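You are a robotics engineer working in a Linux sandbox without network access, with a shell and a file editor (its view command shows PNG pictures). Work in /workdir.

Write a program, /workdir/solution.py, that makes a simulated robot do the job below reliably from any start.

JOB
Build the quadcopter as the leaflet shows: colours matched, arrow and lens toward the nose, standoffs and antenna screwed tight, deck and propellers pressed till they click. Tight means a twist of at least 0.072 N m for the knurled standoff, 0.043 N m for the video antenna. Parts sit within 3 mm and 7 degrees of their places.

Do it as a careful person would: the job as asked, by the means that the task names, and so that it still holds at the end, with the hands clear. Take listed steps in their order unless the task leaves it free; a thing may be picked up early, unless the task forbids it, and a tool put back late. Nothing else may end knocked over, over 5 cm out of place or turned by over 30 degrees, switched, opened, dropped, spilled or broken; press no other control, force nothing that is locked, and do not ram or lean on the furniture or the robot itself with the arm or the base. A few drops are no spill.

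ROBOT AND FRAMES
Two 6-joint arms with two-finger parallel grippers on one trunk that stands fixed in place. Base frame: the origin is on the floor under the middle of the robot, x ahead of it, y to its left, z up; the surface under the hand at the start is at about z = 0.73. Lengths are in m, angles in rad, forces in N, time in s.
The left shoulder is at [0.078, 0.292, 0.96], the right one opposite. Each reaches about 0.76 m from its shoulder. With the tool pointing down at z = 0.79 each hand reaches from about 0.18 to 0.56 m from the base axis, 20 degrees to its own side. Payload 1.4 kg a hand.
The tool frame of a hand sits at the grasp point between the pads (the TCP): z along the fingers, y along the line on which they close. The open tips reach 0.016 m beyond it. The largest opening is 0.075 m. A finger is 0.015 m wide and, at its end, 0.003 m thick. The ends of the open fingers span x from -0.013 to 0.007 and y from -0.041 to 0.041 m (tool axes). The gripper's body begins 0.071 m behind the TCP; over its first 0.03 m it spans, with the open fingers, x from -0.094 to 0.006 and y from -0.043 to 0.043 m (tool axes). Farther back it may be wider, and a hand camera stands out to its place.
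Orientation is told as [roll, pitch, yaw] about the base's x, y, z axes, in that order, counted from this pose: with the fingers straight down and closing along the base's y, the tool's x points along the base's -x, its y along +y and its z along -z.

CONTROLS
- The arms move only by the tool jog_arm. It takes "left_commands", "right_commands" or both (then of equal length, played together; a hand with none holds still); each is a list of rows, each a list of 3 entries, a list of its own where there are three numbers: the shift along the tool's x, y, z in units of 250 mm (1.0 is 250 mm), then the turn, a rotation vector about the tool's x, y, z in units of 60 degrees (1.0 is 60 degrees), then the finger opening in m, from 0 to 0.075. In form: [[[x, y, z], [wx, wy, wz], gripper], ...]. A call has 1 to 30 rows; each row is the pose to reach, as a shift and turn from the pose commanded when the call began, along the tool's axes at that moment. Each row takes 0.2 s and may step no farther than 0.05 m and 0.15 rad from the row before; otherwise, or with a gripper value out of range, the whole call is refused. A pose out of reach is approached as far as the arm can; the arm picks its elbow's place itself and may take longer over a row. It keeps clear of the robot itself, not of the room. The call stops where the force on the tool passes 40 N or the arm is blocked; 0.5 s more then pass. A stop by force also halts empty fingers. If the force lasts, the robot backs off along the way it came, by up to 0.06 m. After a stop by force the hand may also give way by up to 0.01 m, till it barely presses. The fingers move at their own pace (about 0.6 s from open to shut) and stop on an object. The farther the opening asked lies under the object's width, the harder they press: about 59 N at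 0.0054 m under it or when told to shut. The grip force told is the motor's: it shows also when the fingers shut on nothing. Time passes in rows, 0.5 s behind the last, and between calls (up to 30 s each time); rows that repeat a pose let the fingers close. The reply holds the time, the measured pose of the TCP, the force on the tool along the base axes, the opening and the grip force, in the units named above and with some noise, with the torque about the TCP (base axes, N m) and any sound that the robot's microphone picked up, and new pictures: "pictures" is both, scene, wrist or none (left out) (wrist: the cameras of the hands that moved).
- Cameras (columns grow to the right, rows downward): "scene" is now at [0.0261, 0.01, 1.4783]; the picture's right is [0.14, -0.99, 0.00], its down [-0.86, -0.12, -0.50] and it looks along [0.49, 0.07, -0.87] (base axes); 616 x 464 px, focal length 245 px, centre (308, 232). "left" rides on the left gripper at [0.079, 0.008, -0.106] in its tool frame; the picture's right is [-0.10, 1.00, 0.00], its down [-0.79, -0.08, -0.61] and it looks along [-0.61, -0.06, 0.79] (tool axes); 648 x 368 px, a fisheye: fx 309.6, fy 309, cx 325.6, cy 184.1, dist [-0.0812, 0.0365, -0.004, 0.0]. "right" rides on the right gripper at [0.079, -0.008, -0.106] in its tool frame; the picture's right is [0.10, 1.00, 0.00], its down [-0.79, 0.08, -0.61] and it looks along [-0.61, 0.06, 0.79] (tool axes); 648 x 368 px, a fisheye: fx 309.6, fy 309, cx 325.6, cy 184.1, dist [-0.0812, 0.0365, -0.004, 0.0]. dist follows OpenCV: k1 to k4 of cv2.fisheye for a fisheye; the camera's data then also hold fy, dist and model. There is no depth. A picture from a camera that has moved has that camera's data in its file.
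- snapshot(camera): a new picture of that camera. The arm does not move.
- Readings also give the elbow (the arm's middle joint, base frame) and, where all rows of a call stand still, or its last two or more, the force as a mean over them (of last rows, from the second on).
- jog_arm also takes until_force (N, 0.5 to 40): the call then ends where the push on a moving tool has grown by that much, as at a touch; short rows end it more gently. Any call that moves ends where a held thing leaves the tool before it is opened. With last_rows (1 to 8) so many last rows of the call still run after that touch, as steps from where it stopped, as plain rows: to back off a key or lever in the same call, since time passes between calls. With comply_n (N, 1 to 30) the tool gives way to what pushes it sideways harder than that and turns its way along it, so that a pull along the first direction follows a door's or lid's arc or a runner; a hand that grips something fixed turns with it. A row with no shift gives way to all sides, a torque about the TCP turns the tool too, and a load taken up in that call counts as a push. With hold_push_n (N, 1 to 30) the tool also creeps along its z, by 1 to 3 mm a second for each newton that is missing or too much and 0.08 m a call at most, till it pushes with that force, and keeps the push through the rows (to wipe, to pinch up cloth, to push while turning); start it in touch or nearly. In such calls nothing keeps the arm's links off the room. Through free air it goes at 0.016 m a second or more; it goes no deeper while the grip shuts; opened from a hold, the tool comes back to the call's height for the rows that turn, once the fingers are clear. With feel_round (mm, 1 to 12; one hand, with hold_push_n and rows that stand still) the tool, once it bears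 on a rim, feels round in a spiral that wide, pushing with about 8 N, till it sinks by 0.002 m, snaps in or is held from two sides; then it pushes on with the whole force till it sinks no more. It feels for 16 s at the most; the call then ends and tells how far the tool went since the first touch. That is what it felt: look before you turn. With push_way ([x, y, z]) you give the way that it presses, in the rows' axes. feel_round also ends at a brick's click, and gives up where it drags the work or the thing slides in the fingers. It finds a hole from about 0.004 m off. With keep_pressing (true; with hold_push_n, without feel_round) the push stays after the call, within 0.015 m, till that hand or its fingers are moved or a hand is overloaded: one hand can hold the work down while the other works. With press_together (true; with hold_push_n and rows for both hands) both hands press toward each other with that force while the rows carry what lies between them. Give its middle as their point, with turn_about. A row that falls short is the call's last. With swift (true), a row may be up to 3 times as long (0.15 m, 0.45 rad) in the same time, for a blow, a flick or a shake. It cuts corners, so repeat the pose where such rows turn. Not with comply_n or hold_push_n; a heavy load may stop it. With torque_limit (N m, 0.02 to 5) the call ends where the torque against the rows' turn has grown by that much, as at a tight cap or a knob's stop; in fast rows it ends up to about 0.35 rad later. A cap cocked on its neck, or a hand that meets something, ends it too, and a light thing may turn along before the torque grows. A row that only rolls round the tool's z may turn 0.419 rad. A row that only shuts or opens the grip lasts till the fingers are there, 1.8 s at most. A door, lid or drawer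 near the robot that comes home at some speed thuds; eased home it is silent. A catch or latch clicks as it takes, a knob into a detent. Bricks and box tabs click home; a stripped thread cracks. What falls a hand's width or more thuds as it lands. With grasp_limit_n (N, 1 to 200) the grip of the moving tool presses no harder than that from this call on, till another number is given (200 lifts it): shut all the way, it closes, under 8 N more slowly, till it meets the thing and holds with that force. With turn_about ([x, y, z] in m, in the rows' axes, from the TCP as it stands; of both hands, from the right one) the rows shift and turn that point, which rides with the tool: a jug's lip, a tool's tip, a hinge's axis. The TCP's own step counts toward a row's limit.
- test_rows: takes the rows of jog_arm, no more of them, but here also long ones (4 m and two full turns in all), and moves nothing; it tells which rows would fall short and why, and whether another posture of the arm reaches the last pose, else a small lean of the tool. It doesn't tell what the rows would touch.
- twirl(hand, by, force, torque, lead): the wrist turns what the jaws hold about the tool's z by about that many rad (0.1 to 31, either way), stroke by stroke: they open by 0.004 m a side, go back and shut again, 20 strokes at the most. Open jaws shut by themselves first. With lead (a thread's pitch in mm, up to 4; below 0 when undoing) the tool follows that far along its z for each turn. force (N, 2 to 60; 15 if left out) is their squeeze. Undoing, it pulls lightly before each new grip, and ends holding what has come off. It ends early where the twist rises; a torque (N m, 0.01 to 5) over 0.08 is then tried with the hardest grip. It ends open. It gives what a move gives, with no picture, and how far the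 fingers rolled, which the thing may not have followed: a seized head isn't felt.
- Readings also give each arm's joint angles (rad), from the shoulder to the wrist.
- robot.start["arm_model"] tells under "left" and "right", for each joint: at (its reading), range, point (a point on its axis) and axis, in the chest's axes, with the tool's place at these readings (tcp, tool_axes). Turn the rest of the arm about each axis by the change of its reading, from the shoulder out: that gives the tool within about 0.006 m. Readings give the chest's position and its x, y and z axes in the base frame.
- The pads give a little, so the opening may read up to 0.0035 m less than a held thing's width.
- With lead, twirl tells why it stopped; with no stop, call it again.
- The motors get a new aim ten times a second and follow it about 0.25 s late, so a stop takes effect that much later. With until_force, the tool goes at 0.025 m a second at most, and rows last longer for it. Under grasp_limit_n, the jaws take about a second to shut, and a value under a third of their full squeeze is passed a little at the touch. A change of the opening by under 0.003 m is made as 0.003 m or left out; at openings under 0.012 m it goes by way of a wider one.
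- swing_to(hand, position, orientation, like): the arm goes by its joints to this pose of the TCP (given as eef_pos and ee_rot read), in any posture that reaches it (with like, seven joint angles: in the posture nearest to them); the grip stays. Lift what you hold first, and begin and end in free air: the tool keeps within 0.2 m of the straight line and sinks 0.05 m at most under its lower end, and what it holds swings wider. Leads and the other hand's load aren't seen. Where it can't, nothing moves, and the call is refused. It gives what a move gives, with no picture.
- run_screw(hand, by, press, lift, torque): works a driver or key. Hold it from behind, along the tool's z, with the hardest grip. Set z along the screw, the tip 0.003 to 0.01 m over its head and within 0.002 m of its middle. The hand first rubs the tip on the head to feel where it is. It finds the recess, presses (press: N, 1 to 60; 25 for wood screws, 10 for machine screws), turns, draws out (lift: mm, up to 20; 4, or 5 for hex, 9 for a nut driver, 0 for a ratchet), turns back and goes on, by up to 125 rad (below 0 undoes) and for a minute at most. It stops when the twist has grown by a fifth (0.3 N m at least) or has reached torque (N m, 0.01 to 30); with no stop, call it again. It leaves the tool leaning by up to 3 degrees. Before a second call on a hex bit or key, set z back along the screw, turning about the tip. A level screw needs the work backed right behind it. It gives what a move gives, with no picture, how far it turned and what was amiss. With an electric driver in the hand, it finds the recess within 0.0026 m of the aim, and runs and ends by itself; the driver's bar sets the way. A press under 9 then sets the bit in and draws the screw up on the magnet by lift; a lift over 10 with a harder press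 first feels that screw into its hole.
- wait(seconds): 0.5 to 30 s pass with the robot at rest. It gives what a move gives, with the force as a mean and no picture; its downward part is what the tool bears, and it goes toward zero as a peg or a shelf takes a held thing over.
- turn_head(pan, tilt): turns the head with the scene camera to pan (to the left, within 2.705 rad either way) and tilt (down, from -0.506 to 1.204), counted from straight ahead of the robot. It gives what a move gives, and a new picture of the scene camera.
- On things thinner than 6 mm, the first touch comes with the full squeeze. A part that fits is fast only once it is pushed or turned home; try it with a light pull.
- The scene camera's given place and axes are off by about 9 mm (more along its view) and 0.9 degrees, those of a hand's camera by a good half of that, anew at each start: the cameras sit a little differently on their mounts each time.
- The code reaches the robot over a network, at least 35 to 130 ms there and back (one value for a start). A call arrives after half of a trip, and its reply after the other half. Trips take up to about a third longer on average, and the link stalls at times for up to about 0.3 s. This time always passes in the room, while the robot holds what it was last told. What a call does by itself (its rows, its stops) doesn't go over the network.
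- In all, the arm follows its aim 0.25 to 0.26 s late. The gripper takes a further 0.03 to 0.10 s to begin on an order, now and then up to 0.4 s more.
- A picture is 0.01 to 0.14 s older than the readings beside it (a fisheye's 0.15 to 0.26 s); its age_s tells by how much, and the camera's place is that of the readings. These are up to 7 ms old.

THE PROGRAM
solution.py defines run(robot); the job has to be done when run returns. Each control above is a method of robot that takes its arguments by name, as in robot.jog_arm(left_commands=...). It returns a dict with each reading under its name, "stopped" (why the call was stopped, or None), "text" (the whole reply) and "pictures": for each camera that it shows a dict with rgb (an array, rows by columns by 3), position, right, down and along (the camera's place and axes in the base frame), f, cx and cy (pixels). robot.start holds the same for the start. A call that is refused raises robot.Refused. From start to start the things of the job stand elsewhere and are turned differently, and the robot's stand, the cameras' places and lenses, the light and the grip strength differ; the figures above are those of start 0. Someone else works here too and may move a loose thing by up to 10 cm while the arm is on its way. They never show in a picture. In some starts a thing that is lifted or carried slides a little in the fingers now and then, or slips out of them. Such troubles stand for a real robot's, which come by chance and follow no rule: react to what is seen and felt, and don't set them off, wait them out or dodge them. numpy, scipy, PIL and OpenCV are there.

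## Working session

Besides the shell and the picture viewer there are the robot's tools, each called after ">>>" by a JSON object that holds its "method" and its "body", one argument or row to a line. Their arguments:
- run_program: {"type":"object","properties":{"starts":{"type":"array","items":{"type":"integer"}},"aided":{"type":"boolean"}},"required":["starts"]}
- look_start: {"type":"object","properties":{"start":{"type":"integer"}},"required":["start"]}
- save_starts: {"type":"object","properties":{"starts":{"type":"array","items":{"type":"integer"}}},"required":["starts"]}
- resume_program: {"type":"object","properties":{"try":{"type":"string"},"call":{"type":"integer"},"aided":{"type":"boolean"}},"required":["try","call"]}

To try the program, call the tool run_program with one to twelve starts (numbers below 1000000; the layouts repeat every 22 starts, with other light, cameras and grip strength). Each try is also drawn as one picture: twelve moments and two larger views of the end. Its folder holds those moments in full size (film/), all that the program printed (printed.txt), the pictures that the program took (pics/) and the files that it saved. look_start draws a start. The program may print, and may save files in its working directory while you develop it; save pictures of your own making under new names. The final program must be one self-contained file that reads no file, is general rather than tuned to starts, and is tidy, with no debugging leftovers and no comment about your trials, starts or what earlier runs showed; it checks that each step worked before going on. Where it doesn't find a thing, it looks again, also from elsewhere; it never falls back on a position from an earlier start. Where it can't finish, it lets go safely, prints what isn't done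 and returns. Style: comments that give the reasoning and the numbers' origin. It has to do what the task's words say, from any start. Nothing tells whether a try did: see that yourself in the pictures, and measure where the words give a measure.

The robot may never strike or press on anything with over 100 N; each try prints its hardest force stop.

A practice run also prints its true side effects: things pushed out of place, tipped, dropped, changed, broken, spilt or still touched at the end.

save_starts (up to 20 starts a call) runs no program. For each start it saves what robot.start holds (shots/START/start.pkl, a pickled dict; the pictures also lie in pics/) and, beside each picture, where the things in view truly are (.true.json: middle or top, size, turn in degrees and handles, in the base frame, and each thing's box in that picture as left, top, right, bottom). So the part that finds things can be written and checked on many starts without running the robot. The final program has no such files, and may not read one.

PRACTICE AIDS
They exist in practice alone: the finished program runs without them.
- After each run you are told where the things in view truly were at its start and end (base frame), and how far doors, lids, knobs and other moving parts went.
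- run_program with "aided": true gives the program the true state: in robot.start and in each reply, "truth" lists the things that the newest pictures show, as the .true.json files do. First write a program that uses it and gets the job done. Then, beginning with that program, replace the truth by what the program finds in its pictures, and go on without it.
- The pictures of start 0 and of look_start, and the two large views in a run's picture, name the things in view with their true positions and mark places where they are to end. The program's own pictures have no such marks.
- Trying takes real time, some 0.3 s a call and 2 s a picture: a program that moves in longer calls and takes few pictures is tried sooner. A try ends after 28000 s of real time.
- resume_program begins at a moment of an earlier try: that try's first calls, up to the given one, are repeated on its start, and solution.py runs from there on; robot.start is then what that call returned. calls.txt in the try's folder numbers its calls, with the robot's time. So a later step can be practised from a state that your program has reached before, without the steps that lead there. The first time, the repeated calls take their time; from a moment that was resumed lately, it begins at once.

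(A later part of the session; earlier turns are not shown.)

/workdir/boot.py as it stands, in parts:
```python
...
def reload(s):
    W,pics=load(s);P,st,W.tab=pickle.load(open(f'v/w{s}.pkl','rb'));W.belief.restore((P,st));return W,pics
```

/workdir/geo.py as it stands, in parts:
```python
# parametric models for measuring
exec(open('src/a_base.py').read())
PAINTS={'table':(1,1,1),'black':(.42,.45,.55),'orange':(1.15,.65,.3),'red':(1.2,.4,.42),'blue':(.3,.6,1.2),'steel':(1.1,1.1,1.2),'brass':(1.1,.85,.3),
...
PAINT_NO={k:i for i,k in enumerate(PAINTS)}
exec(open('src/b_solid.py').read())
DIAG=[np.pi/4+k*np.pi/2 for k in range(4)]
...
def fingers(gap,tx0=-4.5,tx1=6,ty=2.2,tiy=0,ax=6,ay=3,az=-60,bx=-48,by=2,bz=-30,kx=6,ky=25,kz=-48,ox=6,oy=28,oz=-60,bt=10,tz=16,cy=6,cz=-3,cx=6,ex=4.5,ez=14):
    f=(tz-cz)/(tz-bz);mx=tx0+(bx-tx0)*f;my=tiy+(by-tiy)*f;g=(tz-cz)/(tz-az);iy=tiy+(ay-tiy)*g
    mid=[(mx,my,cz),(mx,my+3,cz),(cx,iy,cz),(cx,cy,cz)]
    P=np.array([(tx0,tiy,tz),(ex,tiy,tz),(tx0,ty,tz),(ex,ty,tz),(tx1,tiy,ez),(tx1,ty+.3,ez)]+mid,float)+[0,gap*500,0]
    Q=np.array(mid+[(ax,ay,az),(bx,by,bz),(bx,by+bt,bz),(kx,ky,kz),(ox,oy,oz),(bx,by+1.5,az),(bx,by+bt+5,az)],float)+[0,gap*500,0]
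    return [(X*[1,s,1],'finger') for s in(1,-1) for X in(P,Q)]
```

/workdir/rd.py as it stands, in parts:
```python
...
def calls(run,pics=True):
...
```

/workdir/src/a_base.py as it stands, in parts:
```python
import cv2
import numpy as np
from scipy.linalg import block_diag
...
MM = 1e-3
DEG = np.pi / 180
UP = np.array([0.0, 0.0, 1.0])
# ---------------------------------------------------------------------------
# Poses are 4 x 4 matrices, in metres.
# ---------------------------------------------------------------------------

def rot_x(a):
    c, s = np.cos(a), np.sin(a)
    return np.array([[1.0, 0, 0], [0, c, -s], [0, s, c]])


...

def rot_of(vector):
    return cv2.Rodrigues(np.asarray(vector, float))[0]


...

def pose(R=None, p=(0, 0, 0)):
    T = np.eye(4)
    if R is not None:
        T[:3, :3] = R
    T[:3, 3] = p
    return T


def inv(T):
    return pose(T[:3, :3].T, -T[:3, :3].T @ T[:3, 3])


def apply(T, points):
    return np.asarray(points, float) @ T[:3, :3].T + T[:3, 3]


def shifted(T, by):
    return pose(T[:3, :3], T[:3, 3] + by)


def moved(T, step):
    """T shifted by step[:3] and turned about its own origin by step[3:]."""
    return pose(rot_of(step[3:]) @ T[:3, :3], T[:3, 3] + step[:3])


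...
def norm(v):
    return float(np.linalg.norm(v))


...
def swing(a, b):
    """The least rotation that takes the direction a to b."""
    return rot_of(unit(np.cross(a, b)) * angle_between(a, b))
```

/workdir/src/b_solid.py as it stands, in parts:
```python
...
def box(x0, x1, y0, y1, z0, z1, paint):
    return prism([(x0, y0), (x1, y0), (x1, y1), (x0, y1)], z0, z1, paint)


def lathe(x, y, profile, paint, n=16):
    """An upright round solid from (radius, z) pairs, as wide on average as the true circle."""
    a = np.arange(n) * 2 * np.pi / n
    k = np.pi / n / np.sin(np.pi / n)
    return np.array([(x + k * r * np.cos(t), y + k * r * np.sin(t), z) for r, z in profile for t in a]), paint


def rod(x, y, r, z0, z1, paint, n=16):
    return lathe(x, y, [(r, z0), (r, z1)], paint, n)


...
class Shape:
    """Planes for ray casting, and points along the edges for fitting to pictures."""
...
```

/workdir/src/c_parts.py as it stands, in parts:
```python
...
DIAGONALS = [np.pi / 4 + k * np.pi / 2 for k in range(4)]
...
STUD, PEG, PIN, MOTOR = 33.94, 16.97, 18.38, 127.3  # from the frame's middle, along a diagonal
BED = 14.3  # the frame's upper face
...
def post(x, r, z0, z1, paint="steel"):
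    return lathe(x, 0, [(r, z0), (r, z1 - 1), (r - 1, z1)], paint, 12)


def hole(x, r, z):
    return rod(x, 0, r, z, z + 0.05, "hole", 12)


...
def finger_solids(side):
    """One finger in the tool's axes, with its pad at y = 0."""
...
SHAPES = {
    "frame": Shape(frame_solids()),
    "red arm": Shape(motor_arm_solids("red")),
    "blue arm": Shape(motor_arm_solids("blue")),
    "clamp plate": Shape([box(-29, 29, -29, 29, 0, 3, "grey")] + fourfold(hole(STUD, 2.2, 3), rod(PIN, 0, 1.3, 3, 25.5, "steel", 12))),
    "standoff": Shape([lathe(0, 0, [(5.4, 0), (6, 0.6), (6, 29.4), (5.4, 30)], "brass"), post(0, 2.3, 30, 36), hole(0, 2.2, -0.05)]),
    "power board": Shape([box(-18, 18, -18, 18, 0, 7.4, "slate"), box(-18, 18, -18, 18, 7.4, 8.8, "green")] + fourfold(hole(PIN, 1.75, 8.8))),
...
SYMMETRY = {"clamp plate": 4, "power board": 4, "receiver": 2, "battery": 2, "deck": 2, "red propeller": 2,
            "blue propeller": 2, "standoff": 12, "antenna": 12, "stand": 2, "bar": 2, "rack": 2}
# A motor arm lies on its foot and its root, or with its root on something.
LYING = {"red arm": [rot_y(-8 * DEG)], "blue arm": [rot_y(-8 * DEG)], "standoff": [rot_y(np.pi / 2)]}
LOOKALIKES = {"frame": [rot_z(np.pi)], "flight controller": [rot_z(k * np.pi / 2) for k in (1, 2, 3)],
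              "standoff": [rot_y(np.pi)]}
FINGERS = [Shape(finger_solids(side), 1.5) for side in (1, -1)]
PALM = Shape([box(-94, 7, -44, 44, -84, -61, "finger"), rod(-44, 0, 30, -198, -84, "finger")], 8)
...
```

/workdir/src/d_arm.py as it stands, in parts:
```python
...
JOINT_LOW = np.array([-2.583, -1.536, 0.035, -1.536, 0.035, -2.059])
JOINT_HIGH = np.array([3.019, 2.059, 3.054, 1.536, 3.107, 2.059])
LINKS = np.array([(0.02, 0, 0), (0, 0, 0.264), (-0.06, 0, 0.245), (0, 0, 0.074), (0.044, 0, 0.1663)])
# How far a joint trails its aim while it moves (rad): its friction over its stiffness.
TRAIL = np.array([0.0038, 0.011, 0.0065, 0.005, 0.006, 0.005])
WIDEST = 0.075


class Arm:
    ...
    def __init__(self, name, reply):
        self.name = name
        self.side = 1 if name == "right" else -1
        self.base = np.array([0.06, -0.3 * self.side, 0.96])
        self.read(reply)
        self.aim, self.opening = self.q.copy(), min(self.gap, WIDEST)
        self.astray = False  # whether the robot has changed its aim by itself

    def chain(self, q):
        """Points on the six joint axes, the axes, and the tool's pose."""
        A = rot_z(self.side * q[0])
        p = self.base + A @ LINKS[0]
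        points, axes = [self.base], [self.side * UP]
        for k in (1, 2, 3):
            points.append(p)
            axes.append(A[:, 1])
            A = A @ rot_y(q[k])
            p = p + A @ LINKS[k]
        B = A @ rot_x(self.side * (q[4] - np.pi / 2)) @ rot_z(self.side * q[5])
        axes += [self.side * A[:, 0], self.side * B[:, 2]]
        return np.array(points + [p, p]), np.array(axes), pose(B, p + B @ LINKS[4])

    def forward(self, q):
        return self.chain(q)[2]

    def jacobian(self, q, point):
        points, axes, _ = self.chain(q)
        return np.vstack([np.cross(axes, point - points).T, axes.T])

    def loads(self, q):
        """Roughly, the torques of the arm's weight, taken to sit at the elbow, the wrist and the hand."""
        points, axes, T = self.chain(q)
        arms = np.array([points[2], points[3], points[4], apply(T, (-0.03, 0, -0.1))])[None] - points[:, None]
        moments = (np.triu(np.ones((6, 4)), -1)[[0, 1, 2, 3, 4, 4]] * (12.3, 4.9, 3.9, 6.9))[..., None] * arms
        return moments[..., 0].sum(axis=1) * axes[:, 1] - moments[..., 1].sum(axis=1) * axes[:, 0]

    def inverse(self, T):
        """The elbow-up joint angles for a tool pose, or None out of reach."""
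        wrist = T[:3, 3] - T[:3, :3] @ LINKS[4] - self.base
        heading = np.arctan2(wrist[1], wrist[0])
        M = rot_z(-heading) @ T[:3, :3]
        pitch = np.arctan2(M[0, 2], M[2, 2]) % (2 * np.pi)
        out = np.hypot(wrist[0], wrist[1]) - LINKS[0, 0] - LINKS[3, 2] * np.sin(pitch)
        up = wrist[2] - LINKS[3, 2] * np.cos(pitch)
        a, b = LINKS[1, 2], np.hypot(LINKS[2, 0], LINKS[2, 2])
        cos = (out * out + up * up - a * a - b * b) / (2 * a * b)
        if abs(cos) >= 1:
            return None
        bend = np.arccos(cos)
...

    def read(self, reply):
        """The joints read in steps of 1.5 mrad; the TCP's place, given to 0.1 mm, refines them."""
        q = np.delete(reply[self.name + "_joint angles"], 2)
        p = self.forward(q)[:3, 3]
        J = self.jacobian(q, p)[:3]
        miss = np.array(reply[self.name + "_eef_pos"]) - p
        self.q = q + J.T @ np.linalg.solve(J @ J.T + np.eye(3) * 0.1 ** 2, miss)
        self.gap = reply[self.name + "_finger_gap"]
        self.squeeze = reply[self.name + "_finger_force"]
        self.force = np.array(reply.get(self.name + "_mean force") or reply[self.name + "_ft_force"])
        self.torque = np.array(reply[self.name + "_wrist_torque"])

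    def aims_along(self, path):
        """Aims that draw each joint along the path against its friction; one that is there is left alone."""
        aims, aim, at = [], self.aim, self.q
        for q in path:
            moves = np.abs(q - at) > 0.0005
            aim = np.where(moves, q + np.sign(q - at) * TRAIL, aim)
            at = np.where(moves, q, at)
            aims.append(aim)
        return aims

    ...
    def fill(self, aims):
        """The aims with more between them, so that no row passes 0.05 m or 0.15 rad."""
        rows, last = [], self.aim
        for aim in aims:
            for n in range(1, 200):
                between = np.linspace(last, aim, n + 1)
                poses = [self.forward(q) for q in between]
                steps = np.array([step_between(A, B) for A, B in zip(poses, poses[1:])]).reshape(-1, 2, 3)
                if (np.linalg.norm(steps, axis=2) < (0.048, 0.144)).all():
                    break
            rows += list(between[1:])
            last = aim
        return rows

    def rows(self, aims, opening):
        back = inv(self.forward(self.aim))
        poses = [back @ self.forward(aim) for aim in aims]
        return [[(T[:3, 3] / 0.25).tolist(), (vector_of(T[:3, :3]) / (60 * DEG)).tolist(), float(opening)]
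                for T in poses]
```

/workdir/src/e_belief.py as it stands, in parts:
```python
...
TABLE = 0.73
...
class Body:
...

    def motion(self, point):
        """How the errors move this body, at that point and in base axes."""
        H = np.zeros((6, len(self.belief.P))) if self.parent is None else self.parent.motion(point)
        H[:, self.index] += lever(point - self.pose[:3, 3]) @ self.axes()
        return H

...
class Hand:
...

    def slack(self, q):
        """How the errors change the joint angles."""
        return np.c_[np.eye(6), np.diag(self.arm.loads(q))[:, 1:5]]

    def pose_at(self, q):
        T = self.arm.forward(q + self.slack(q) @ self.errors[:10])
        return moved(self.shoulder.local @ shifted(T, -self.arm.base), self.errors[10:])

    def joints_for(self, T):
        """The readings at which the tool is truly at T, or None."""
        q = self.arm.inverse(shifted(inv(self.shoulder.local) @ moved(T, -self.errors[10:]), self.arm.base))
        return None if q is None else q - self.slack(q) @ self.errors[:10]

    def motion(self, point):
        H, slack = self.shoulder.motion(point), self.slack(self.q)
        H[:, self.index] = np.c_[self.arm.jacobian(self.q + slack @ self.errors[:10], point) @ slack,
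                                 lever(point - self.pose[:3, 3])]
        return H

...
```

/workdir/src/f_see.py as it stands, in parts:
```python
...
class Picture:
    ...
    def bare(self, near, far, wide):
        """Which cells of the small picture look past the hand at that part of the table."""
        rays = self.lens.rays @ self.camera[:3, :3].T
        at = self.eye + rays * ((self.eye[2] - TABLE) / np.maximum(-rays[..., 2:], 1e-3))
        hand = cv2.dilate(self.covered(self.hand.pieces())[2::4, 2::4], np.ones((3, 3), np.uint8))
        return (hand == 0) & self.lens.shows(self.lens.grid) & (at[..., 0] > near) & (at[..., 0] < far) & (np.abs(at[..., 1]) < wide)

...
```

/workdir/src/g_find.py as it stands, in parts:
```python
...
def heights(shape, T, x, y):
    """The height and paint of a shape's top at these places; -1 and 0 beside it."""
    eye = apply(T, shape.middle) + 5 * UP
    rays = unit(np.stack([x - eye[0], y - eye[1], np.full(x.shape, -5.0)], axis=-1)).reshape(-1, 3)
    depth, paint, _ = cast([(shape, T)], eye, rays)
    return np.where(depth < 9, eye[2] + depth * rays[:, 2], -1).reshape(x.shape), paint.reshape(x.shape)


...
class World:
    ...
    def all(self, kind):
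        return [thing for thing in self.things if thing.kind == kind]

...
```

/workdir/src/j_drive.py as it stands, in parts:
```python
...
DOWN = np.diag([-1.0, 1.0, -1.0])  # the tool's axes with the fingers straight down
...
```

View /workdir/v/a.png

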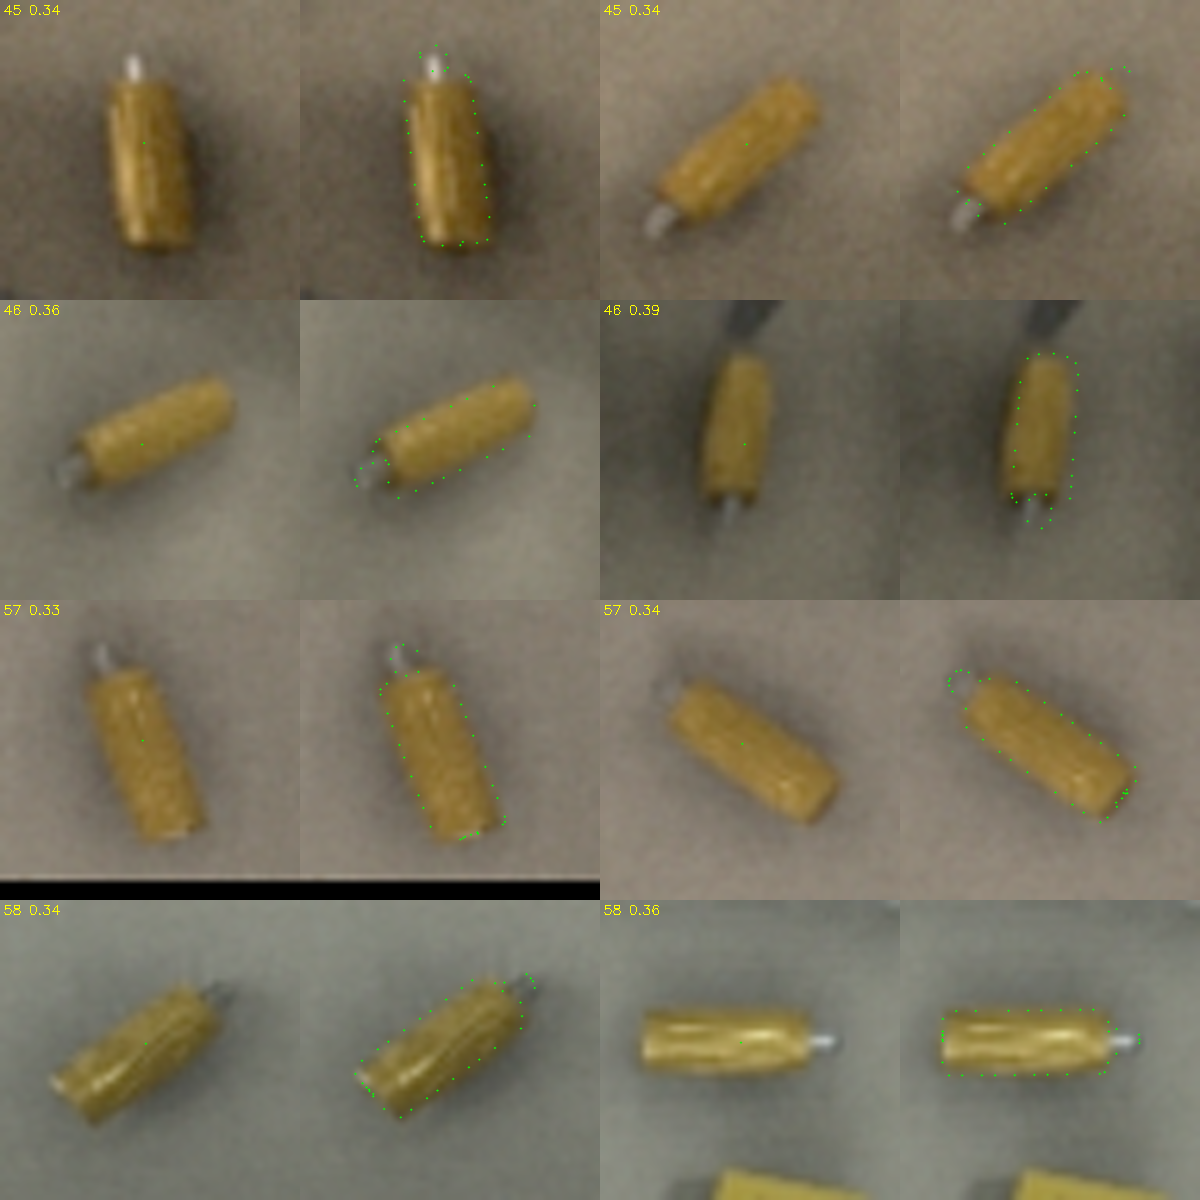

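```bash
cd /workdir && cp -r src src_bak1 && ./py - <<'E'
s=open('src/a_base.py').read()
a=s.index('def rot_x(a):');b=s.index('def rot_of(')
s=s[:a]+'''def rot(axis, a):
    R, i, j = np.zeros(np.shape(a) + (3, 3)), (axis + 1) % 3, (axis + 2) % 3
    R[..., axis, axis] = 1
    R[..., i, i] = R[..., j, j] = np.cos(a)
    R[..., j, i], R[..., i, j] = np.sin(a), -np.sin(a)
    return R


rot_x, rot_y, rot_z = (partial(rot, axis) for axis in range(3))


'''+s[b:]
s=s.replace('import cv2\n','from functools import lru_cache, partial\n\nimport cv2\n',1)
s=s.replace('''# Poses are 4 x 4 matrices, in metres.''','''# Poses are 4 x 4 matrices, in metres. Most functions also take stacks of them.''')
a=s.index('def pose(');b=s.index('def inv(')
s=s[:a]+'''def pose(R=None, p=(0, 0, 0)):
    R = np.eye(3) if R is None else R
    T = np.zeros(np.broadcast_shapes(R.shape[:-2], np.shape(p)[:-1]) + (4, 4))
    T[..., :3, :3], T[..., :3, 3], T[..., 3, 3] = R, p, 1
    return T


'''+s[b:]
s=s.replace('return pose(T[:3, :3], T[:3, 3] + by)','return pose(T[..., :3, :3], T[..., :3, 3] + by)')
s=s.replace('''def moved(T, step):''','''def raised(T, by):
    return shifted(T, np.multiply.outer(by, UP))


def moved(T, step):''')
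s=s.replace('return pose(rot_of(step[3:]) @ T[:3, :3], T[:3, 3] + step[:3])','return pose(rot_of(step[3:]) @ T[..., :3, :3], T[..., :3, 3] + step[:3])')
open('src/a_base.py','w').write(s)

s=open('src/d_arm.py').read()
a=s.index('    def chain(self, q):');b=s.index('    def read(self')
s=s[:a]+'''    def chain(self, q):
        """Points on the six joint axes, the axes, and the tool's pose."""
        A = rot_z(self.side * q[..., 0])
        p = self.base + A @ LINKS[0]
        points, axes = [self.base + 0 * p], [self.side * A[..., 2]]
        for k in (1, 2, 3):
            points.append(p)
            axes.append(A[..., 1])
            A = A @ rot_y(q[..., k])
            p = p + A @ LINKS[k]
        B = A @ rot_x(self.side * (q[..., 4] - np.pi / 2)) @ rot_z(self.side * q[..., 5])
        axes += [self.side * A[..., 0], self.side * B[..., 2]]
        return np.stack(points + [p, p], axis=-2), np.stack(axes, axis=-2), pose(B, p + B @ LINKS[4])

    def forward(self, q):
        return self.chain(q)[2]

    def jacobian(self, q, point):
        points, axes, _ = self.chain(q)
        return np.vstack([np.cross(axes, point - points).T, axes.T])

    def loads(self, q):
        """Roughly, the torques of the arm's weight, taken to sit at the elbow, the wrist and the hand."""
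        points, axes, T = self.chain(q)
        masses = np.concatenate([points[..., 2:5, :], (T @ (-0.03, 0, -0.1, 1))[..., None, :3]], axis=-2)
        moments = WEIGHTS @ masses - WEIGHTS.sum(axis=1)[:, None] * points
        return moments[..., 0] * axes[..., 1] - moments[..., 1] * axes[..., 0]

    def balls(self, q):
        """The middles of balls that cover the arm from the shoulder to the wrist, then of the palm and the camera."""
        points, axes, T = self.chain(q)
        shoulder, elbow, fourth, wrist = (points[..., k, :] for k in (1, 2, 3, 4))
        links = [a + (b - a) * k / 4 for a, b in ((shoulder, elbow), (elbow, fourth)) for k in range(4)]
        hand = [(T @ (x, 0, z, 1))[..., :3] for x, z in ((-0.044, -0.09), (0.07, -0.113))]
        return np.stack([shoulder - 0.06 * UP] + links + [fourth, wrist, wrist - 0.063 * self.side * axes[..., 4, :]] + hand, axis=-2)

    def inverse(self, T):
        """The elbow-up joint angles for a tool pose; out of reach, the elbow is straight."""
        wrist = T[..., :3, 3] - T[..., :3, :3] @ LINKS[4] - self.base
        heading = np.arctan2(wrist[..., 1], wrist[..., 0])
        M = rot_z(-heading) @ T[..., :3, :3]
        pitch = np.arctan2(M[..., 0, 2], M[..., 2, 2]) % (2 * np.pi)
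        out = np.hypot(wrist[..., 0], wrist[..., 1]) - LINKS[0, 0] - LINKS[3, 2] * np.sin(pitch)
        up = wrist[..., 2] - LINKS[3, 2] * np.cos(pitch)
        a, b = LINKS[1, 2], np.hypot(LINKS[2, 0], LINKS[2, 2])
        bend = np.arccos(np.clip((out * out + up * up - a * a - b * b) / (2 * a * b), -1, 1))
        shoulder = np.arctan2(out, up) - np.arctan2(b * np.sin(bend), a + b * np.cos(bend))
        elbow = bend + np.arctan2(-LINKS[2, 0], LINKS[2, 2])
        return np.stack([self.side * heading, shoulder, elbow, pitch - shoulder - elbow,
                         np.pi / 2 - self.side * np.arcsin(np.clip(M[..., 1, 2], -1, 1)),
                         self.side * np.arctan2(M[..., 1, 0], M[..., 1, 1])], axis=-1)

'''+s[b:]
s=s.replace('''# How far a joint''','''# The weights (N) that each joint bears: of the elbow, the two parts of the wrist, and the hand.
WEIGHTS = np.triu(np.ones((6, 4)), -1)[[0, 1, 2, 3, 4, 4]] * (12.3, 4.9, 3.9, 6.9)
# How far a joint''')
s=s.replace('''                poses = [self.forward(q) for q in between]
''','''                poses = self.forward(between)
''')
s=s.replace('''        back = inv(self.forward(self.aim))
        poses = [back @ self.forward(aim) for aim in aims]
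''','''        poses = inv(self.forward(self.aim)) @ self.forward(np.array(aims))
''')
open('src/d_arm.py','w').write(s)

s=open('src/e_belief.py').read()
a=s.index('    def slack(self, q):');b=s.index('    def motion(self, point):\n        H, slack')
s=s[:a]+'''    def slack(self, q):
        """How the errors change the joint angles."""
        return np.c_[np.eye(6), np.diag(self.arm.loads(q))[:, 1:5]]

    def offsets(self, q):
        return self.errors[:6] + self.arm.loads(q) * np.r_[0, self.errors[6:10], 0]

    def pose_at(self, q):
        T = self.arm.forward(q + self.offsets(q))
        return moved(self.shoulder.local @ shifted(T, -self.arm.base), self.errors[10:])

    def joints_for(self, T):
        """The readings at which the tool is truly at T."""
        q = self.arm.inverse(shifted(inv(self.shoulder.local) @ moved(T, -self.errors[10:]), self.arm.base))
        return q - self.offsets(q - self.offsets(q))

'''+s[b:]
open('src/e_belief.py','w').write(s)
E
cat > t4.py <<'E'
exec(open('boot.py').read())
W,pics=reload(44);h=W.hands[1];a=h.arm
q=np.array([.3,.5,1.4,1.1,1.3,.4]);print(a.loads(q),a.inverse(a.forward(q))-q,(h.joints_for(h.pose_at(q))-q)*1000,a.balls(q)[-5:])
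for r in (.15,.2,.3,.4,.45,.48,.5,.52,.53):
    print(r,[a.inverse(pose(DOWN,(.06+r+.044,-.3,z)))[1:4] for z in (.75,.80,.85)])
ns={};exec(open('src_bak1/a_base.py').read()+open('src_bak1/d_arm.py').read(),ns);o=ns['Arm']('right',calls('009_start44',False)[0][2]);print(o.loads(q))
E
./py t4.py
```

```text
[ 0.    7.57  4.03  0.09  0.16 -0.03] [ 0.  0. -0.  0.  0.  0.] [-0.    0.    0.01  0.02  0.   -0.  ] [[ 0.44 -0.18  1.17]
 [ 0.45 -0.18  1.1 ]
 [ 0.51 -0.16  1.1 ]
 [ 0.45 -0.16  1.02]
 [ 0.34 -0.15  1.04]]
0.15 [array([0.35, 2.5 , 0.29]), array([0.16, 2.45, 0.53]), array([0.02, 2.35, 0.77])]
0.2 [array([0.47, 2.28, 0.38]), array([0.32, 2.24, 0.59]), array([0.19, 2.15, 0.8 ])]
0.3 [array([0.74, 1.79, 0.62]), array([0.62, 1.75, 0.77]), array([0.54, 1.67, 0.94])]
0.4 [array([1.09, 1.1 , 0.95]), array([1.01, 1.05, 1.09]), array([0.96, 0.93, 1.25])]
0.45 [array([1.51, 0.24, 1.39]), array([1.42, 0.24, 1.48]), array([1.32, 0.24, 1.58])]
0.48 [array([1.52, 0.24, 1.39]), array([1.43, 0.24, 1.48]), array([1.34, 0.24, 1.56])]
0.5 [array([1.52, 0.24, 1.38]), array([1.43, 0.24, 1.47]), array([1.35, 0.24, 1.56])]
0.52 [array([1.52, 0.24, 1.38]), array([1.44, 0.24, 1.47]), array([1.35, 0.24, 1.55])]
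0.53 [array([1.52, 0.24, 1.38]), array([1.44, 0.24, 1.46]), array([1.36, 0.24, 1.55])]
[ 0.    7.57  4.03  0.09  0.16 -0.03]
```

```bash
cd /workdir && cat > src/h_ground.py <<'E'


# ---------------------------------------------------------------------------
# Room for the hands. The table is a map of heights, so a hand that clears it at
# the bottom of its way also clears it all the way straight down and up.
# ---------------------------------------------------------------------------

def hand_skin():
    """Points on the hand with the side of their finger (or 0) and their distance from the tips, sparser with that."""
    body = [box(-94, 7, -44, 44, -101, -61, ""), rod(-44, 0, 30, -140, -101, ""), box(0, 70, -12, 12, -123, -107, ""),
            box(66, 101, -25, 25, -131, -95, "")]
    random, found = np.random.default_rng(0), []
    for side, solids in ((1, finger_solids(1)), (-1, finger_solids(-1)), (0, body)):
        shape = Shape([(points, "finger") for points, _ in solids])
        faces = np.vstack([points[ConvexHull(points).simplices] for points, _ in solids]) * MM
        points = np.vstack([shape.corners, shape.points, *(random.dirichlet(np.ones(3), 60) @ faces)])
        while len(points):
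            away = norm(points[0] - (0, 0, 0.016))
            found.append((*points[0], side, away))
            points = points[np.linalg.norm(points - points[0], axis=1) > 0.0017 + 0.11 * away]
    return np.array(found)


SKIN = hand_skin()
CLEARANCES = np.array([0.8, 1.6, 2.6, 4, 6, 9, 13, 18, 24]) * MM
CRAMPED = np.array([np.inf, 7, 3.5, 1.6, 0.7, 0.25, 0])  # the cost of passing only so many of these clearances
BALL = 0.042  # the radius of the arms' links and motors


def disc(radius):
    x = np.arange(-int(radius), int(radius) + 1)
    return (np.hypot(x, x[:, None]) <= radius).astype(np.uint8)


class Ground:
    """Heights over the table in tenths of a mm, on cells of 1 mm."""

    def __init__(self, pieces, low, high):
        self.low = np.array(low, float)
        self.top = np.zeros(np.rint((high - self.low) / MM).astype(int), np.uint16)
        self.wide = None
        for shape, T in pieces:
            corners = apply(T, shape.corners)[:, :2]
            a, b = self.cells(corners.min(axis=0)), self.cells(corners.max(axis=0)) + 1
            x, y = np.meshgrid(*[self.low[k] + np.arange(a[k], b[k]) * MM for k in (0, 1)], indexing="ij")
            self.fill((slice(a[0], b[0]), slice(a[1], b[1])), heights(shape, T, x, y)[0])

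    def cells(self, points):
        return np.clip(np.rint((points[..., :2] - self.low) / MM).astype(np.int32), 0, np.array(self.top.shape, np.int32) - 1)

    def fill(self, where, z):
        self.top[where] = np.maximum(self.top[where], (z - TABLE) * 1e4)

    def wall_in(self, table):
        """A wall may stand at the table's right edge, and other furniture a little beyond its left one."""
        half = SHAPES["table"].high[1]
        self.fill(np.s_[:, :self.cells(table - half + 0.003)[1]], 2.0)
        self.fill(np.s_[:, self.cells(table + half + 0.13)[1]:], TABLE + 0.15)

    def add_arm(self, hand):
        balls = hand.arm.balls(hand.q + hand.offsets(hand.q))
        skin = apply(hand.pose, SKIN[:, :3] + np.outer(SKIN[:, 3], (0, hand.gap / 2, 0)))
        points, radii = np.vstack([balls, skin]), np.r_[np.full(len(balls), BALL + 0.01), 0.003 + 0.07 * SKIN[:, 4]]
        tops = np.zeros_like(self.top)
        for i in np.argsort(points[:, 2] + radii):
            centre = np.rint((points[i, 1::-1] - self.low[::-1]) / MM).astype(int)
            cv2.circle(tops, centre.tolist(), int(radii[i] / MM), max(0.0, (points[i, 2] + radii[i] - TABLE) * 1e4), -1)
        self.top = np.maximum(self.top, tops)

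    def widen(self):
        """The map widened by each clearance, and raised by a part of it."""
        layers, top, done = [], self.top, 0
        for r in CLEARANCES / MM:
            top = cv2.dilate(self.top, disc(r + 0.3)) if r < 5 else cv2.dilate(top, disc(r - done))
            layers.append(top + (top > 0) * np.uint16(4 * r))
            done = r
        self.wide = np.array(layers).ravel()
        self.widest = cv2.dilate(self.top, np.ones((2 * int(BALL / MM) + 13,) * 2, np.uint8))

    def passes(self, points, away):
        """How many clearances each set of points passes. Points far from the fingertips, whose place is
        less sure, begin at a wider one."""
        if self.wide is None:
            self.widen()
        index = self.cells(points) @ np.array([self.top.shape[1], 1], np.int32)
        index += (np.digitize(away, (0.022, 0.045, 0.075)) * self.top.size).astype(np.int32)
        z = (points[..., 2] - TABLE) * 1e4
        passed, left = np.zeros(len(points), int), np.arange(len(points))
        for k in range(len(CRAMPED) - 1, 0, -1):
            clear = (self.wide.take(index[left] + (k - 1) * self.top.size) <= z[left]).all(axis=1)
            passed[left[clear]], left = k, left[~clear]
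        return passed

    def cramp(self, poses, gaps):
        """The cost of the hand's lack of room at each pose."""
        cost = np.zeros(len(poses))
        for k in range(0, len(poses), 500):
            T, gap = poses[k:k + 500].astype(np.float32), np.broadcast_to(gaps, len(poses))[k:k + 500]
            points = np.c_[SKIN[:, :3], np.ones(len(SKIN)), SKIN[:, 3]].astype(np.float32) @ np.concatenate(
                [T[:, :3].transpose(0, 2, 1), (T[:, :3, 1] * gap[:, None] / 2)[:, None].astype(np.float32)], axis=1)
            points[..., 2] -= 0.04 * np.maximum(SKIN[:, 4] - 0.01, 0)
            lowest = points[..., 2].min(axis=1) - TABLE
            cost[k:k + 500] = np.inf
            above = np.flatnonzero(lowest > 0)
            cost[k + above] = CRAMPED[self.passes(points[above], SKIN[:, 4])] + 0.8 * np.exp(-lowest[above] / 0.0015)
        return cost

    def bars(self, balls):
        """Whether any of each set of balls comes too near."""
        if self.wide is None:
            self.widen()
        cells = self.cells(balls)
        return (self.widest[cells[..., 0], cells[..., 1]] > (balls[..., 2] - BALL - TABLE) * 1e4).any(axis=-1)


def strain(hand, q, spare=0.04):
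    """The cost of postures near the joints' ends, infinite where they leave less than spare or the arm meets itself.
    The elbow is kept from straightening and folding, and the fourth joint from where it sticks."""
    low, high = JOINT_LOW.copy(), JOINT_HIGH + 0 * q
    low[2], high[..., 2], high[..., 3] = 0.42, 2.54, np.clip(1.34 + 0.3 * (q[..., 2] - 0.8), 1.34, 1.46)
    margin = np.minimum(q - low, high - q) - spare
    balls = hand.arm.balls(q)
    apart = np.linalg.norm(balls[..., :9, None, :] - balls[..., None, -2:, :], axis=-1).min(axis=(-1, -2)) - 0.085 - spare / 4
    cost = 1.5 * (np.maximum(1 - margin / 0.25, 0) ** 2).sum(axis=-1) + 1.5 * np.maximum(1 - apart / 0.04, 0) ** 2
    return np.where((margin.min(axis=-1) < 0) | (apart < 0), np.inf, cost)
E
cat > src/i_grips.py <<'E'


# ---------------------------------------------------------------------------
# The ways to hold each thing, and the ways it can lie.
# ---------------------------------------------------------------------------

def across_y(width, x0, x1, z0, z1):
    """Two faces for the pads: the pose of a rectangle midway between them, its size, and their distance (mm)."""
    return [(pose(None, np.array([(x0 + x1) / 2, 0, (z0 + z1) / 2]) * MM), (x1 - x0, z1 - z0), width)]


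def spun(pinches, turn, x=0):
    return [(pose(rot_z(turn), (x * MM, 0, 0)) @ T, size, width) for T, size, width in pinches]


def across_x(*numbers):
    return spun(across_y(*numbers), np.pi / 2)


def all_round(width, z0, z1, x=0):
    return [pinch for k in range(8) for pinch in spun(across_y(width, -1.5, 1.5, z0, z1), k * np.pi / 8, x)]


def square(width, z0, z1):
    return across_y(width, -width / 2, width / 2, z0, z1) + across_x(width, -width / 2, width / 2, z0, z1)


PINCHES = {
    "frame": across_x(64, -34, 34, BED - 3, BED) + across_x(29, 47, 73, BED, BED + 9) + across_x(33, -65, -43, BED, BED + 8),
    "clamp plate": square(58, 0, 3),
    "standoff": all_round(12, 0, 30),
    "power board": square(36, 0, 8.8),
    "flight controller": square(36, 0, 11.5),
    "receiver": across_y(16, -13, 13, 0, 19) + across_x(26, -8, 8, 0, 19),
    "nose camera": across_x(22, -11, 11, 0, 22.4),
    "antenna": all_round(16, 50, 66),
    "deck": across_x(37.6, -34, 34, 3, 12.6) + across_y(68, -18, 18, 3, 12.6),
    "battery": across_x(30, -28, 28, 1.6, 25.7) + across_y(60, -13, 13, 1.6, 25.7),
}
for _colour in ("red", "blue"):
    PINCHES[_colour + " arm"] = across_y(15.9, 42, 71, BED, BED + 5.2) + all_round(27.4, 24, 37, MOTOR)
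    PINCHES[_colour + " propeller"] = all_round(13.1, 0, 12)
PAD_MIDDLE = np.array([-0.0015, 0, 0.010])  # of the circle that fits into the end of a pad
SPARE = 0.0035  # between an open finger and the thing


def centre_of_mass(shape):
    return np.average(shape.middles, axis=0, weights=[ConvexHull(points).volume for points, _ in shape.solids])


@lru_cache(None)
def grips(kind):
    """The tool's poses in the thing's axes, the widths, and the costs. A grip is the better the more
    of the pads it uses, against turning too, and the nearer it is to the middle of the weight."""
    x, z = (v.ravel() for v in np.meshgrid(np.arange(-25, 6, 1.0), np.arange(-8.5, 16, 1.0)))
    pad = np.c_[x, 0 * x, z][x > -7.4 - 0.736 * (16 - z)] * MM - PAD_MIDDLE
    leans = np.array([rot_y(k * 7.5 * DEG) @ DOWN @ flip for k in range(48) for flip in (np.eye(3), rot_z(np.pi))])
    weight, found, known = centre_of_mass(SHAPES[kind]), [], {}
    for T, size, width in PINCHES[kind]:
        if size not in known:
            half = np.array(size) / 2
            u = np.linspace(-1, 1, 2 * int(min(half[0] / 4, 3) + 1) + 1) * max(half[0] - 4, 2)
            v = np.linspace(-half[1] + min(6.3, half[1] * 4), half[1] + 4.8, 5 + int(half[1] / 2))
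            spots = np.array([(a, 0, b) for a in u for b in v]) * MM
            on = (pad @ leans.transpose(0, 2, 1))[:, None] + spots[:, None]
            inside = (np.abs(on[..., ::2]) < half * MM).all(axis=-1)
            area = inside.sum(axis=-1)
            i, j = np.nonzero(area >= 12)
            on, inside, area = on[i, j], inside[i, j, :, None], area[i, j]
            middle = (on * inside).sum(axis=1) / area[:, None]
            lever_arm = np.sqrt((((on - middle[:, None]) * inside) ** 2).sum(axis=(1, 2)) / area)
            known[size] = pose(leans[i], spots[j] - leans[i] @ PAD_MIDDLE), middle, 25 / area + 0.003 / lever_arm
        poses, middle, cost = known[size]
        off = np.linalg.norm(apply(T, middle) - weight, axis=1)
        found.append((T @ poses, np.full(len(cost), width * MM), cost + off / 0.04 + (size[0] < 4 and width > 20) * 3))
    return [np.concatenate(column) for column in zip(*found)]


@lru_cache(None)
def rests(kind):
    """The turns in which the thing lies stably, the most upright first: on those faces of its hull that its weight is over."""
    shape = SHAPES[kind]
    hull, weight = ConvexHull(shape.corners), centre_of_mass(shape)
    normals, offsets = hull.equations[:, :3], hull.equations[:, 3]
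    feet = weight - normals * (normals @ weight + offsets)[:, None]
    stable = (feet @ normals.T + offsets).max(axis=1) < 1e-6
    areas = np.linalg.norm(np.cross(*np.diff(shape.corners[hull.simplices], axis=1).transpose(1, 0, 2)), axis=1)
    areas = (normals @ normals.T > 0.9995) @ areas
    spins, downs = rot_z(np.linspace(0, 2 * np.pi, SYMMETRY.get(kind, 1), endpoint=False)), []
    for i in np.argsort(-areas):
        if stable[i] and areas[i] > areas.max() / 8 and all((spins @ normals[i] @ down).max() < np.cos(20 * DEG) for down in downs):
            downs.append(normals[i])
    return [swing(down, -UP) if down[2] < 0.999 else rot_x(np.pi) for down in sorted(downs, key=lambda down: down[2])]
E
sed -i 's/"standoff": 12, "antenna": 12/"standoff": 16, "antenna": 16/' src/c_parts.py
sed -i 's/    eye = apply(T, shape.middle) + 5 \* UP/    eye = apply(T, shape.middle) + 8 * UP/; s/np.full(x.shape, -5.0)/np.full(x.shape, -8.0)/' src/g_find.py
cat > t4.py <<'E'
import time;t=time.time()
exec(open('boot.py').read());print(time.time()-t,SKIN.shape)
for k in PINCHES:
    t=time.time();g=grips(k);print(k,len(g[0]),np.percentile(g[2],[0,10,50,90]),round(time.time()-t,2),[(-R[2]).round(2).tolist() for R in rests(k)])
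E
./py t4.py
```

```text
0.9906413555145264 (453, 5)
frame 15048 [0.56 1.22 2.21 3.  ] 3.18 [[-0.0, -0.0, -1.0], [-0.93, -0.0, 0.36], [0.93, -0.0, 0.36], [-0.0, -0.0, 1.0]]
clamp plate 8624 [0.56 0.88 1.4  2.76] 0.33 [[-0.0, -0.0, -1.0], [0.0, 0.84, 0.55], [-0.0, -0.0, 1.0]]
standoff 26232 [0.59 0.78 1.24 2.46] 0.26 [[-0.0, -0.0, -1.0], [0.98, -0.2, -0.0]]
power board 12080 [0.4  0.58 0.93 1.77] 0.45 [[-0.0, -0.0, -1.0], [-0.0, 1.0, -0.0], [-0.0, -0.0, 1.0]]
flight controller 12080 [0.39 0.54 0.86 1.62] 0.45 [[-0.0, -0.0, -1.0], [-0.0, -1.0, -0.0], [-0.0, 1.0, -0.0], [1.0, -0.0, -0.0], [-1.0, -0.0, -0.0], [-0.0, -0.0, 1.0]]
receiver 13806 [0.41 0.52 0.73 1.4 ] 1.54 [[-0.0, -0.0, -1.0], [-0.0, -1.0, -0.0], [-1.0, -0.0, -0.0], [-0.0, -0.0, 1.0]]
nose camera 6712 [0.43 0.5  0.71 1.33] 0.53 [[-0.0, -0.0, -1.0], [-0.0, -1.0, -0.0], [1.0, -0.0, -0.0], [-1.0, -0.0, -0.0], [-0.0, 1.0, -0.0], [-0.0, -0.0, 1.0]]
antenna 19016 [1.44 1.54 1.76 3.43] 0.2 [[-0.0, -0.0, -1.0], [0.98, -0.19, -0.04], [-0.0, -0.0, 1.0]]
deck 12080 [0.49 0.66 1.03 1.91] 0.93 [[-0.0, -0.0, -1.0], [-0.0, -0.0, 1.0]]
battery 18992 [0.36 0.5  0.76 1.37] 2.67 [[-0.0, -0.0, -1.0], [1.0, -0.0, -0.0], [-0.0, -1.0, -0.0], [-0.0, -0.0, 1.0]]
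red arm 21792 [1.78 2.12 5.02 6.5 ] 0.61 [[-0.13, -0.0, -0.99], [-0.06, -0.91, -0.41], [-0.06, 0.91, -0.41], [-0.06, 1.0, 0.07], [-0.06, -1.0, 0.07], [-0.23, -0.0, 0.97]]
red propeller 16456 [1.4  1.53 1.62 3.27] 0.17 [[-0.0, -0.0, -1.0], [0.04, 0.9, -0.44], [-0.02, 0.98, 0.17]]
blue arm 21792 [1.78 2.12 5.02 6.5 ] 0.68 [[-0.13, -0.0, -0.99], [-0.06, -0.91, -0.41], [-0.06, 0.91, -0.41], [-0.06, 1.0, 0.07], [-0.06, -1.0, 0.07], [-0.23, -0.0, 0.97]]
blue propeller 16456 [1.4  1.53 1.62 3.27] 0.17 [[-0.0, -0.0, -1.0], [-0.04, 0.9, -0.44], [0.02, 0.98, 0.17]]
```

```bash
cd /workdir && ./py - <<'E'
s=open('src/b_solid.py').read()
s=s.replace('a = np.arange(n) * 2 * np.pi / n','a = (np.arange(n) + 0.5) * 2 * np.pi / n')
open('src/b_solid.py','w').write(s)
s=open('src/h_ground.py').read()
a=s.index('    def add_arm(');b=s.index('    def widen(')
s=s[:a]+s[b:]
s=s.replace("BALL = 0.042  # the radius of the arms' links and motors\n","")
s=s.replace('''    def bars(self, balls):
        """Whether any of each set of balls comes too near."""
        if self.wide is None:
            self.widen()
        cells = self.cells(balls)
        return (self.widest[cells[..., 0], cells[..., 1]] > (balls[..., 2] - BALL - TABLE) * 1e4).any(axis=-1)
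''','''    def bars(self, balls):
        """Whether the links and motors of each arm come too near."""
        if self.wide is None:
            self.widen()
        cells = self.cells(balls[..., 4:12, :])
        return (self.widest[cells[..., 0], cells[..., 1]] > (balls[..., 4:12, 2] - BALLS[0] - TABLE) * 1e4).any(axis=-1)

    def distances(self):
        """From each cell to the nearest that isn't bare."""
        return cv2.distanceTransform((self.top == 0).astype(np.uint8), cv2.DIST_L2, 3) * MM
''')
s=s.replace('2 * int(BALL / MM) + 13','2 * int(BALLS[0] / MM) + 13')
a=s.index('def strain(')
s=s[:a]+'''def strain(hand, q, spare=0.04):
    """The cost of postures near the joints' ends, infinite where they leave less than spare or the arm meets itself.
    The elbow is kept from straightening and folding, and the fourth joint from where it sticks."""
    low, high = JOINT_LOW.copy(), JOINT_HIGH + 0 * q
    low[2], high[..., 2], high[..., 3] = 0.42, 2.54, np.clip(1.34 + 0.3 * (q[..., 2] - 0.8), 1.34, 1.46)
    margin = np.minimum(q - low, high - q) - spare
    balls = hand.arm.balls(q)
    apart = np.linalg.norm(balls[..., :8, None, :] - balls[..., None, 12:14, :], axis=-1).min(axis=(-1, -2)) - 0.085 - spare / 4
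    cost = 1.5 * (np.maximum(1 - margin / 0.25, 0) ** 2).sum(axis=-1) + 1.5 * np.maximum(1 - apart / 0.04, 0) ** 2
    return np.where((margin.min(axis=-1) < 0) | (apart < 0), np.inf, cost)


def between_arms(balls, others):
    """The room between two arms."""
    distances = np.linalg.norm(balls[..., 5:, None, :] - others[..., None, :, :], axis=-1)
    return (distances - BALLS[5:, None] - BALLS).min(axis=(-1, -2))
'''
open('src/h_ground.py','w').write(s)
s=open('src/d_arm.py').read()
s=s.replace('''then of the palm and the camera."""''','''then the palm, the camera and the fingers."""''')
s=s.replace('((-0.044, -0.09), (0.07, -0.113))]','((-0.044, -0.085), (0.07, -0.113), (-0.01, -0.02))]')
s=s.replace('WIDEST = 0.075\n','''WIDEST = 0.075
BALLS = np.r_[np.full(12, 0.042), 0.072, 0.042, 0.042]  # radii
''')
s=s.replace('''        aims, aim, at = [], self.aim, self.q
''','''        aims, aim, at = [], np.clip(self.aim, self.q - TRAIL, self.q + TRAIL), self.q
''')
s=s.replace('''        self.read(reply)
        self.aim,''','''        self.parked = np.array([-0.1 if name == "right" else -0.5, 0.1, 1.7, 1.25, np.pi / 2, 0])
        self.read(reply)
        self.aim,''')
open('src/d_arm.py','w').write(s)

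s=open('src/c_parts.py').read()
s=s.replace('''[lathe(0, 0, [(5.4, 0), (6, 0.6), (6, 29.4), (5.4, 30)], "brass"), post(0, 2.3, 30, 36), hole(0, 2.2, -0.05)]''','''[lathe(0, 0, [(5.2, 0), (6, 8), (6, 22), (5.2, 30)], "brass"), post(0, 2, 30, 36), hole(0, 2.2, -0.05)]''')
a=s.index('# A motor arm lies on');b=s.index('LOOKALIKES')
s=s[:a]+s[b:]
s=s.replace('FINGERS = [','''# Where things go: what bears them, their places on it (mm), and from how far above these they are guided.
CORNERS = [(STUD * np.cos(a), STUD * np.sin(a)) for a in DIAGONALS]
SEATS = {
    "red arm": ("frame", [pose(rot_z(a)) for a in DIAGONALS[::2]], 16.5),
    "blue arm": ("frame", [pose(rot_z(a)) for a in DIAGONALS[1::2]], 16.5),
    "clamp plate": ("frame", [pose(None, (0, 0, 19.5 * MM))], 11.3),
    "standoff": ("frame", [pose(None, np.array([x, y, 22.5]) * MM) for x, y in CORNERS], 8.3),
    "power board": ("clamp plate", [pose(None, (0, 0, 3 * MM))], 22.5),
    "flight controller": ("clamp plate", [pose(None, (0, 0, 11.8 * MM))], 13.7),
    "receiver": ("frame", [pose(None, np.array([0, -54, BED]) * MM)], 8),
    "nose camera": ("frame", [pose(None, np.array([0, 61, BED]) * MM)], 9),
    "antenna": ("frame", [pose(None, np.array([0, -79, BED + 4]) * MM)], 6),
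    "deck": ("frame", [pose(None, (0, 0, 52.5 * MM))], 6),
    "battery": ("deck", [pose(None, (0, 0, 3 * MM))], 9.6),
    "red propeller": ("red arm", [pose(None, np.array([MOTOR, 0, 39.1]) * MM)], 8),
    "blue propeller": ("blue arm", [pose(None, np.array([MOTOR, 0, 39.1]) * MM)], 8),
}
FINGERS = [''',1)
open('src/c_parts.py','w').write(s)
E
git -C /workdir status >/dev/null 2>&1 || (git init -q . && printf 'runs\nshots\nv\npics\nstart0\n__pycache__\n' > .gitignore && git add -A >/dev/null 2>&1 && git -c user.name=a -c user.email=a@b commit -qm base; echo done); which git
```

```text
donebash: git: command not found
which: no git in (/usr/local/sbin:/usr/local/bin:/usr/sbin:/usr/bin:/sbin:/bin)
```

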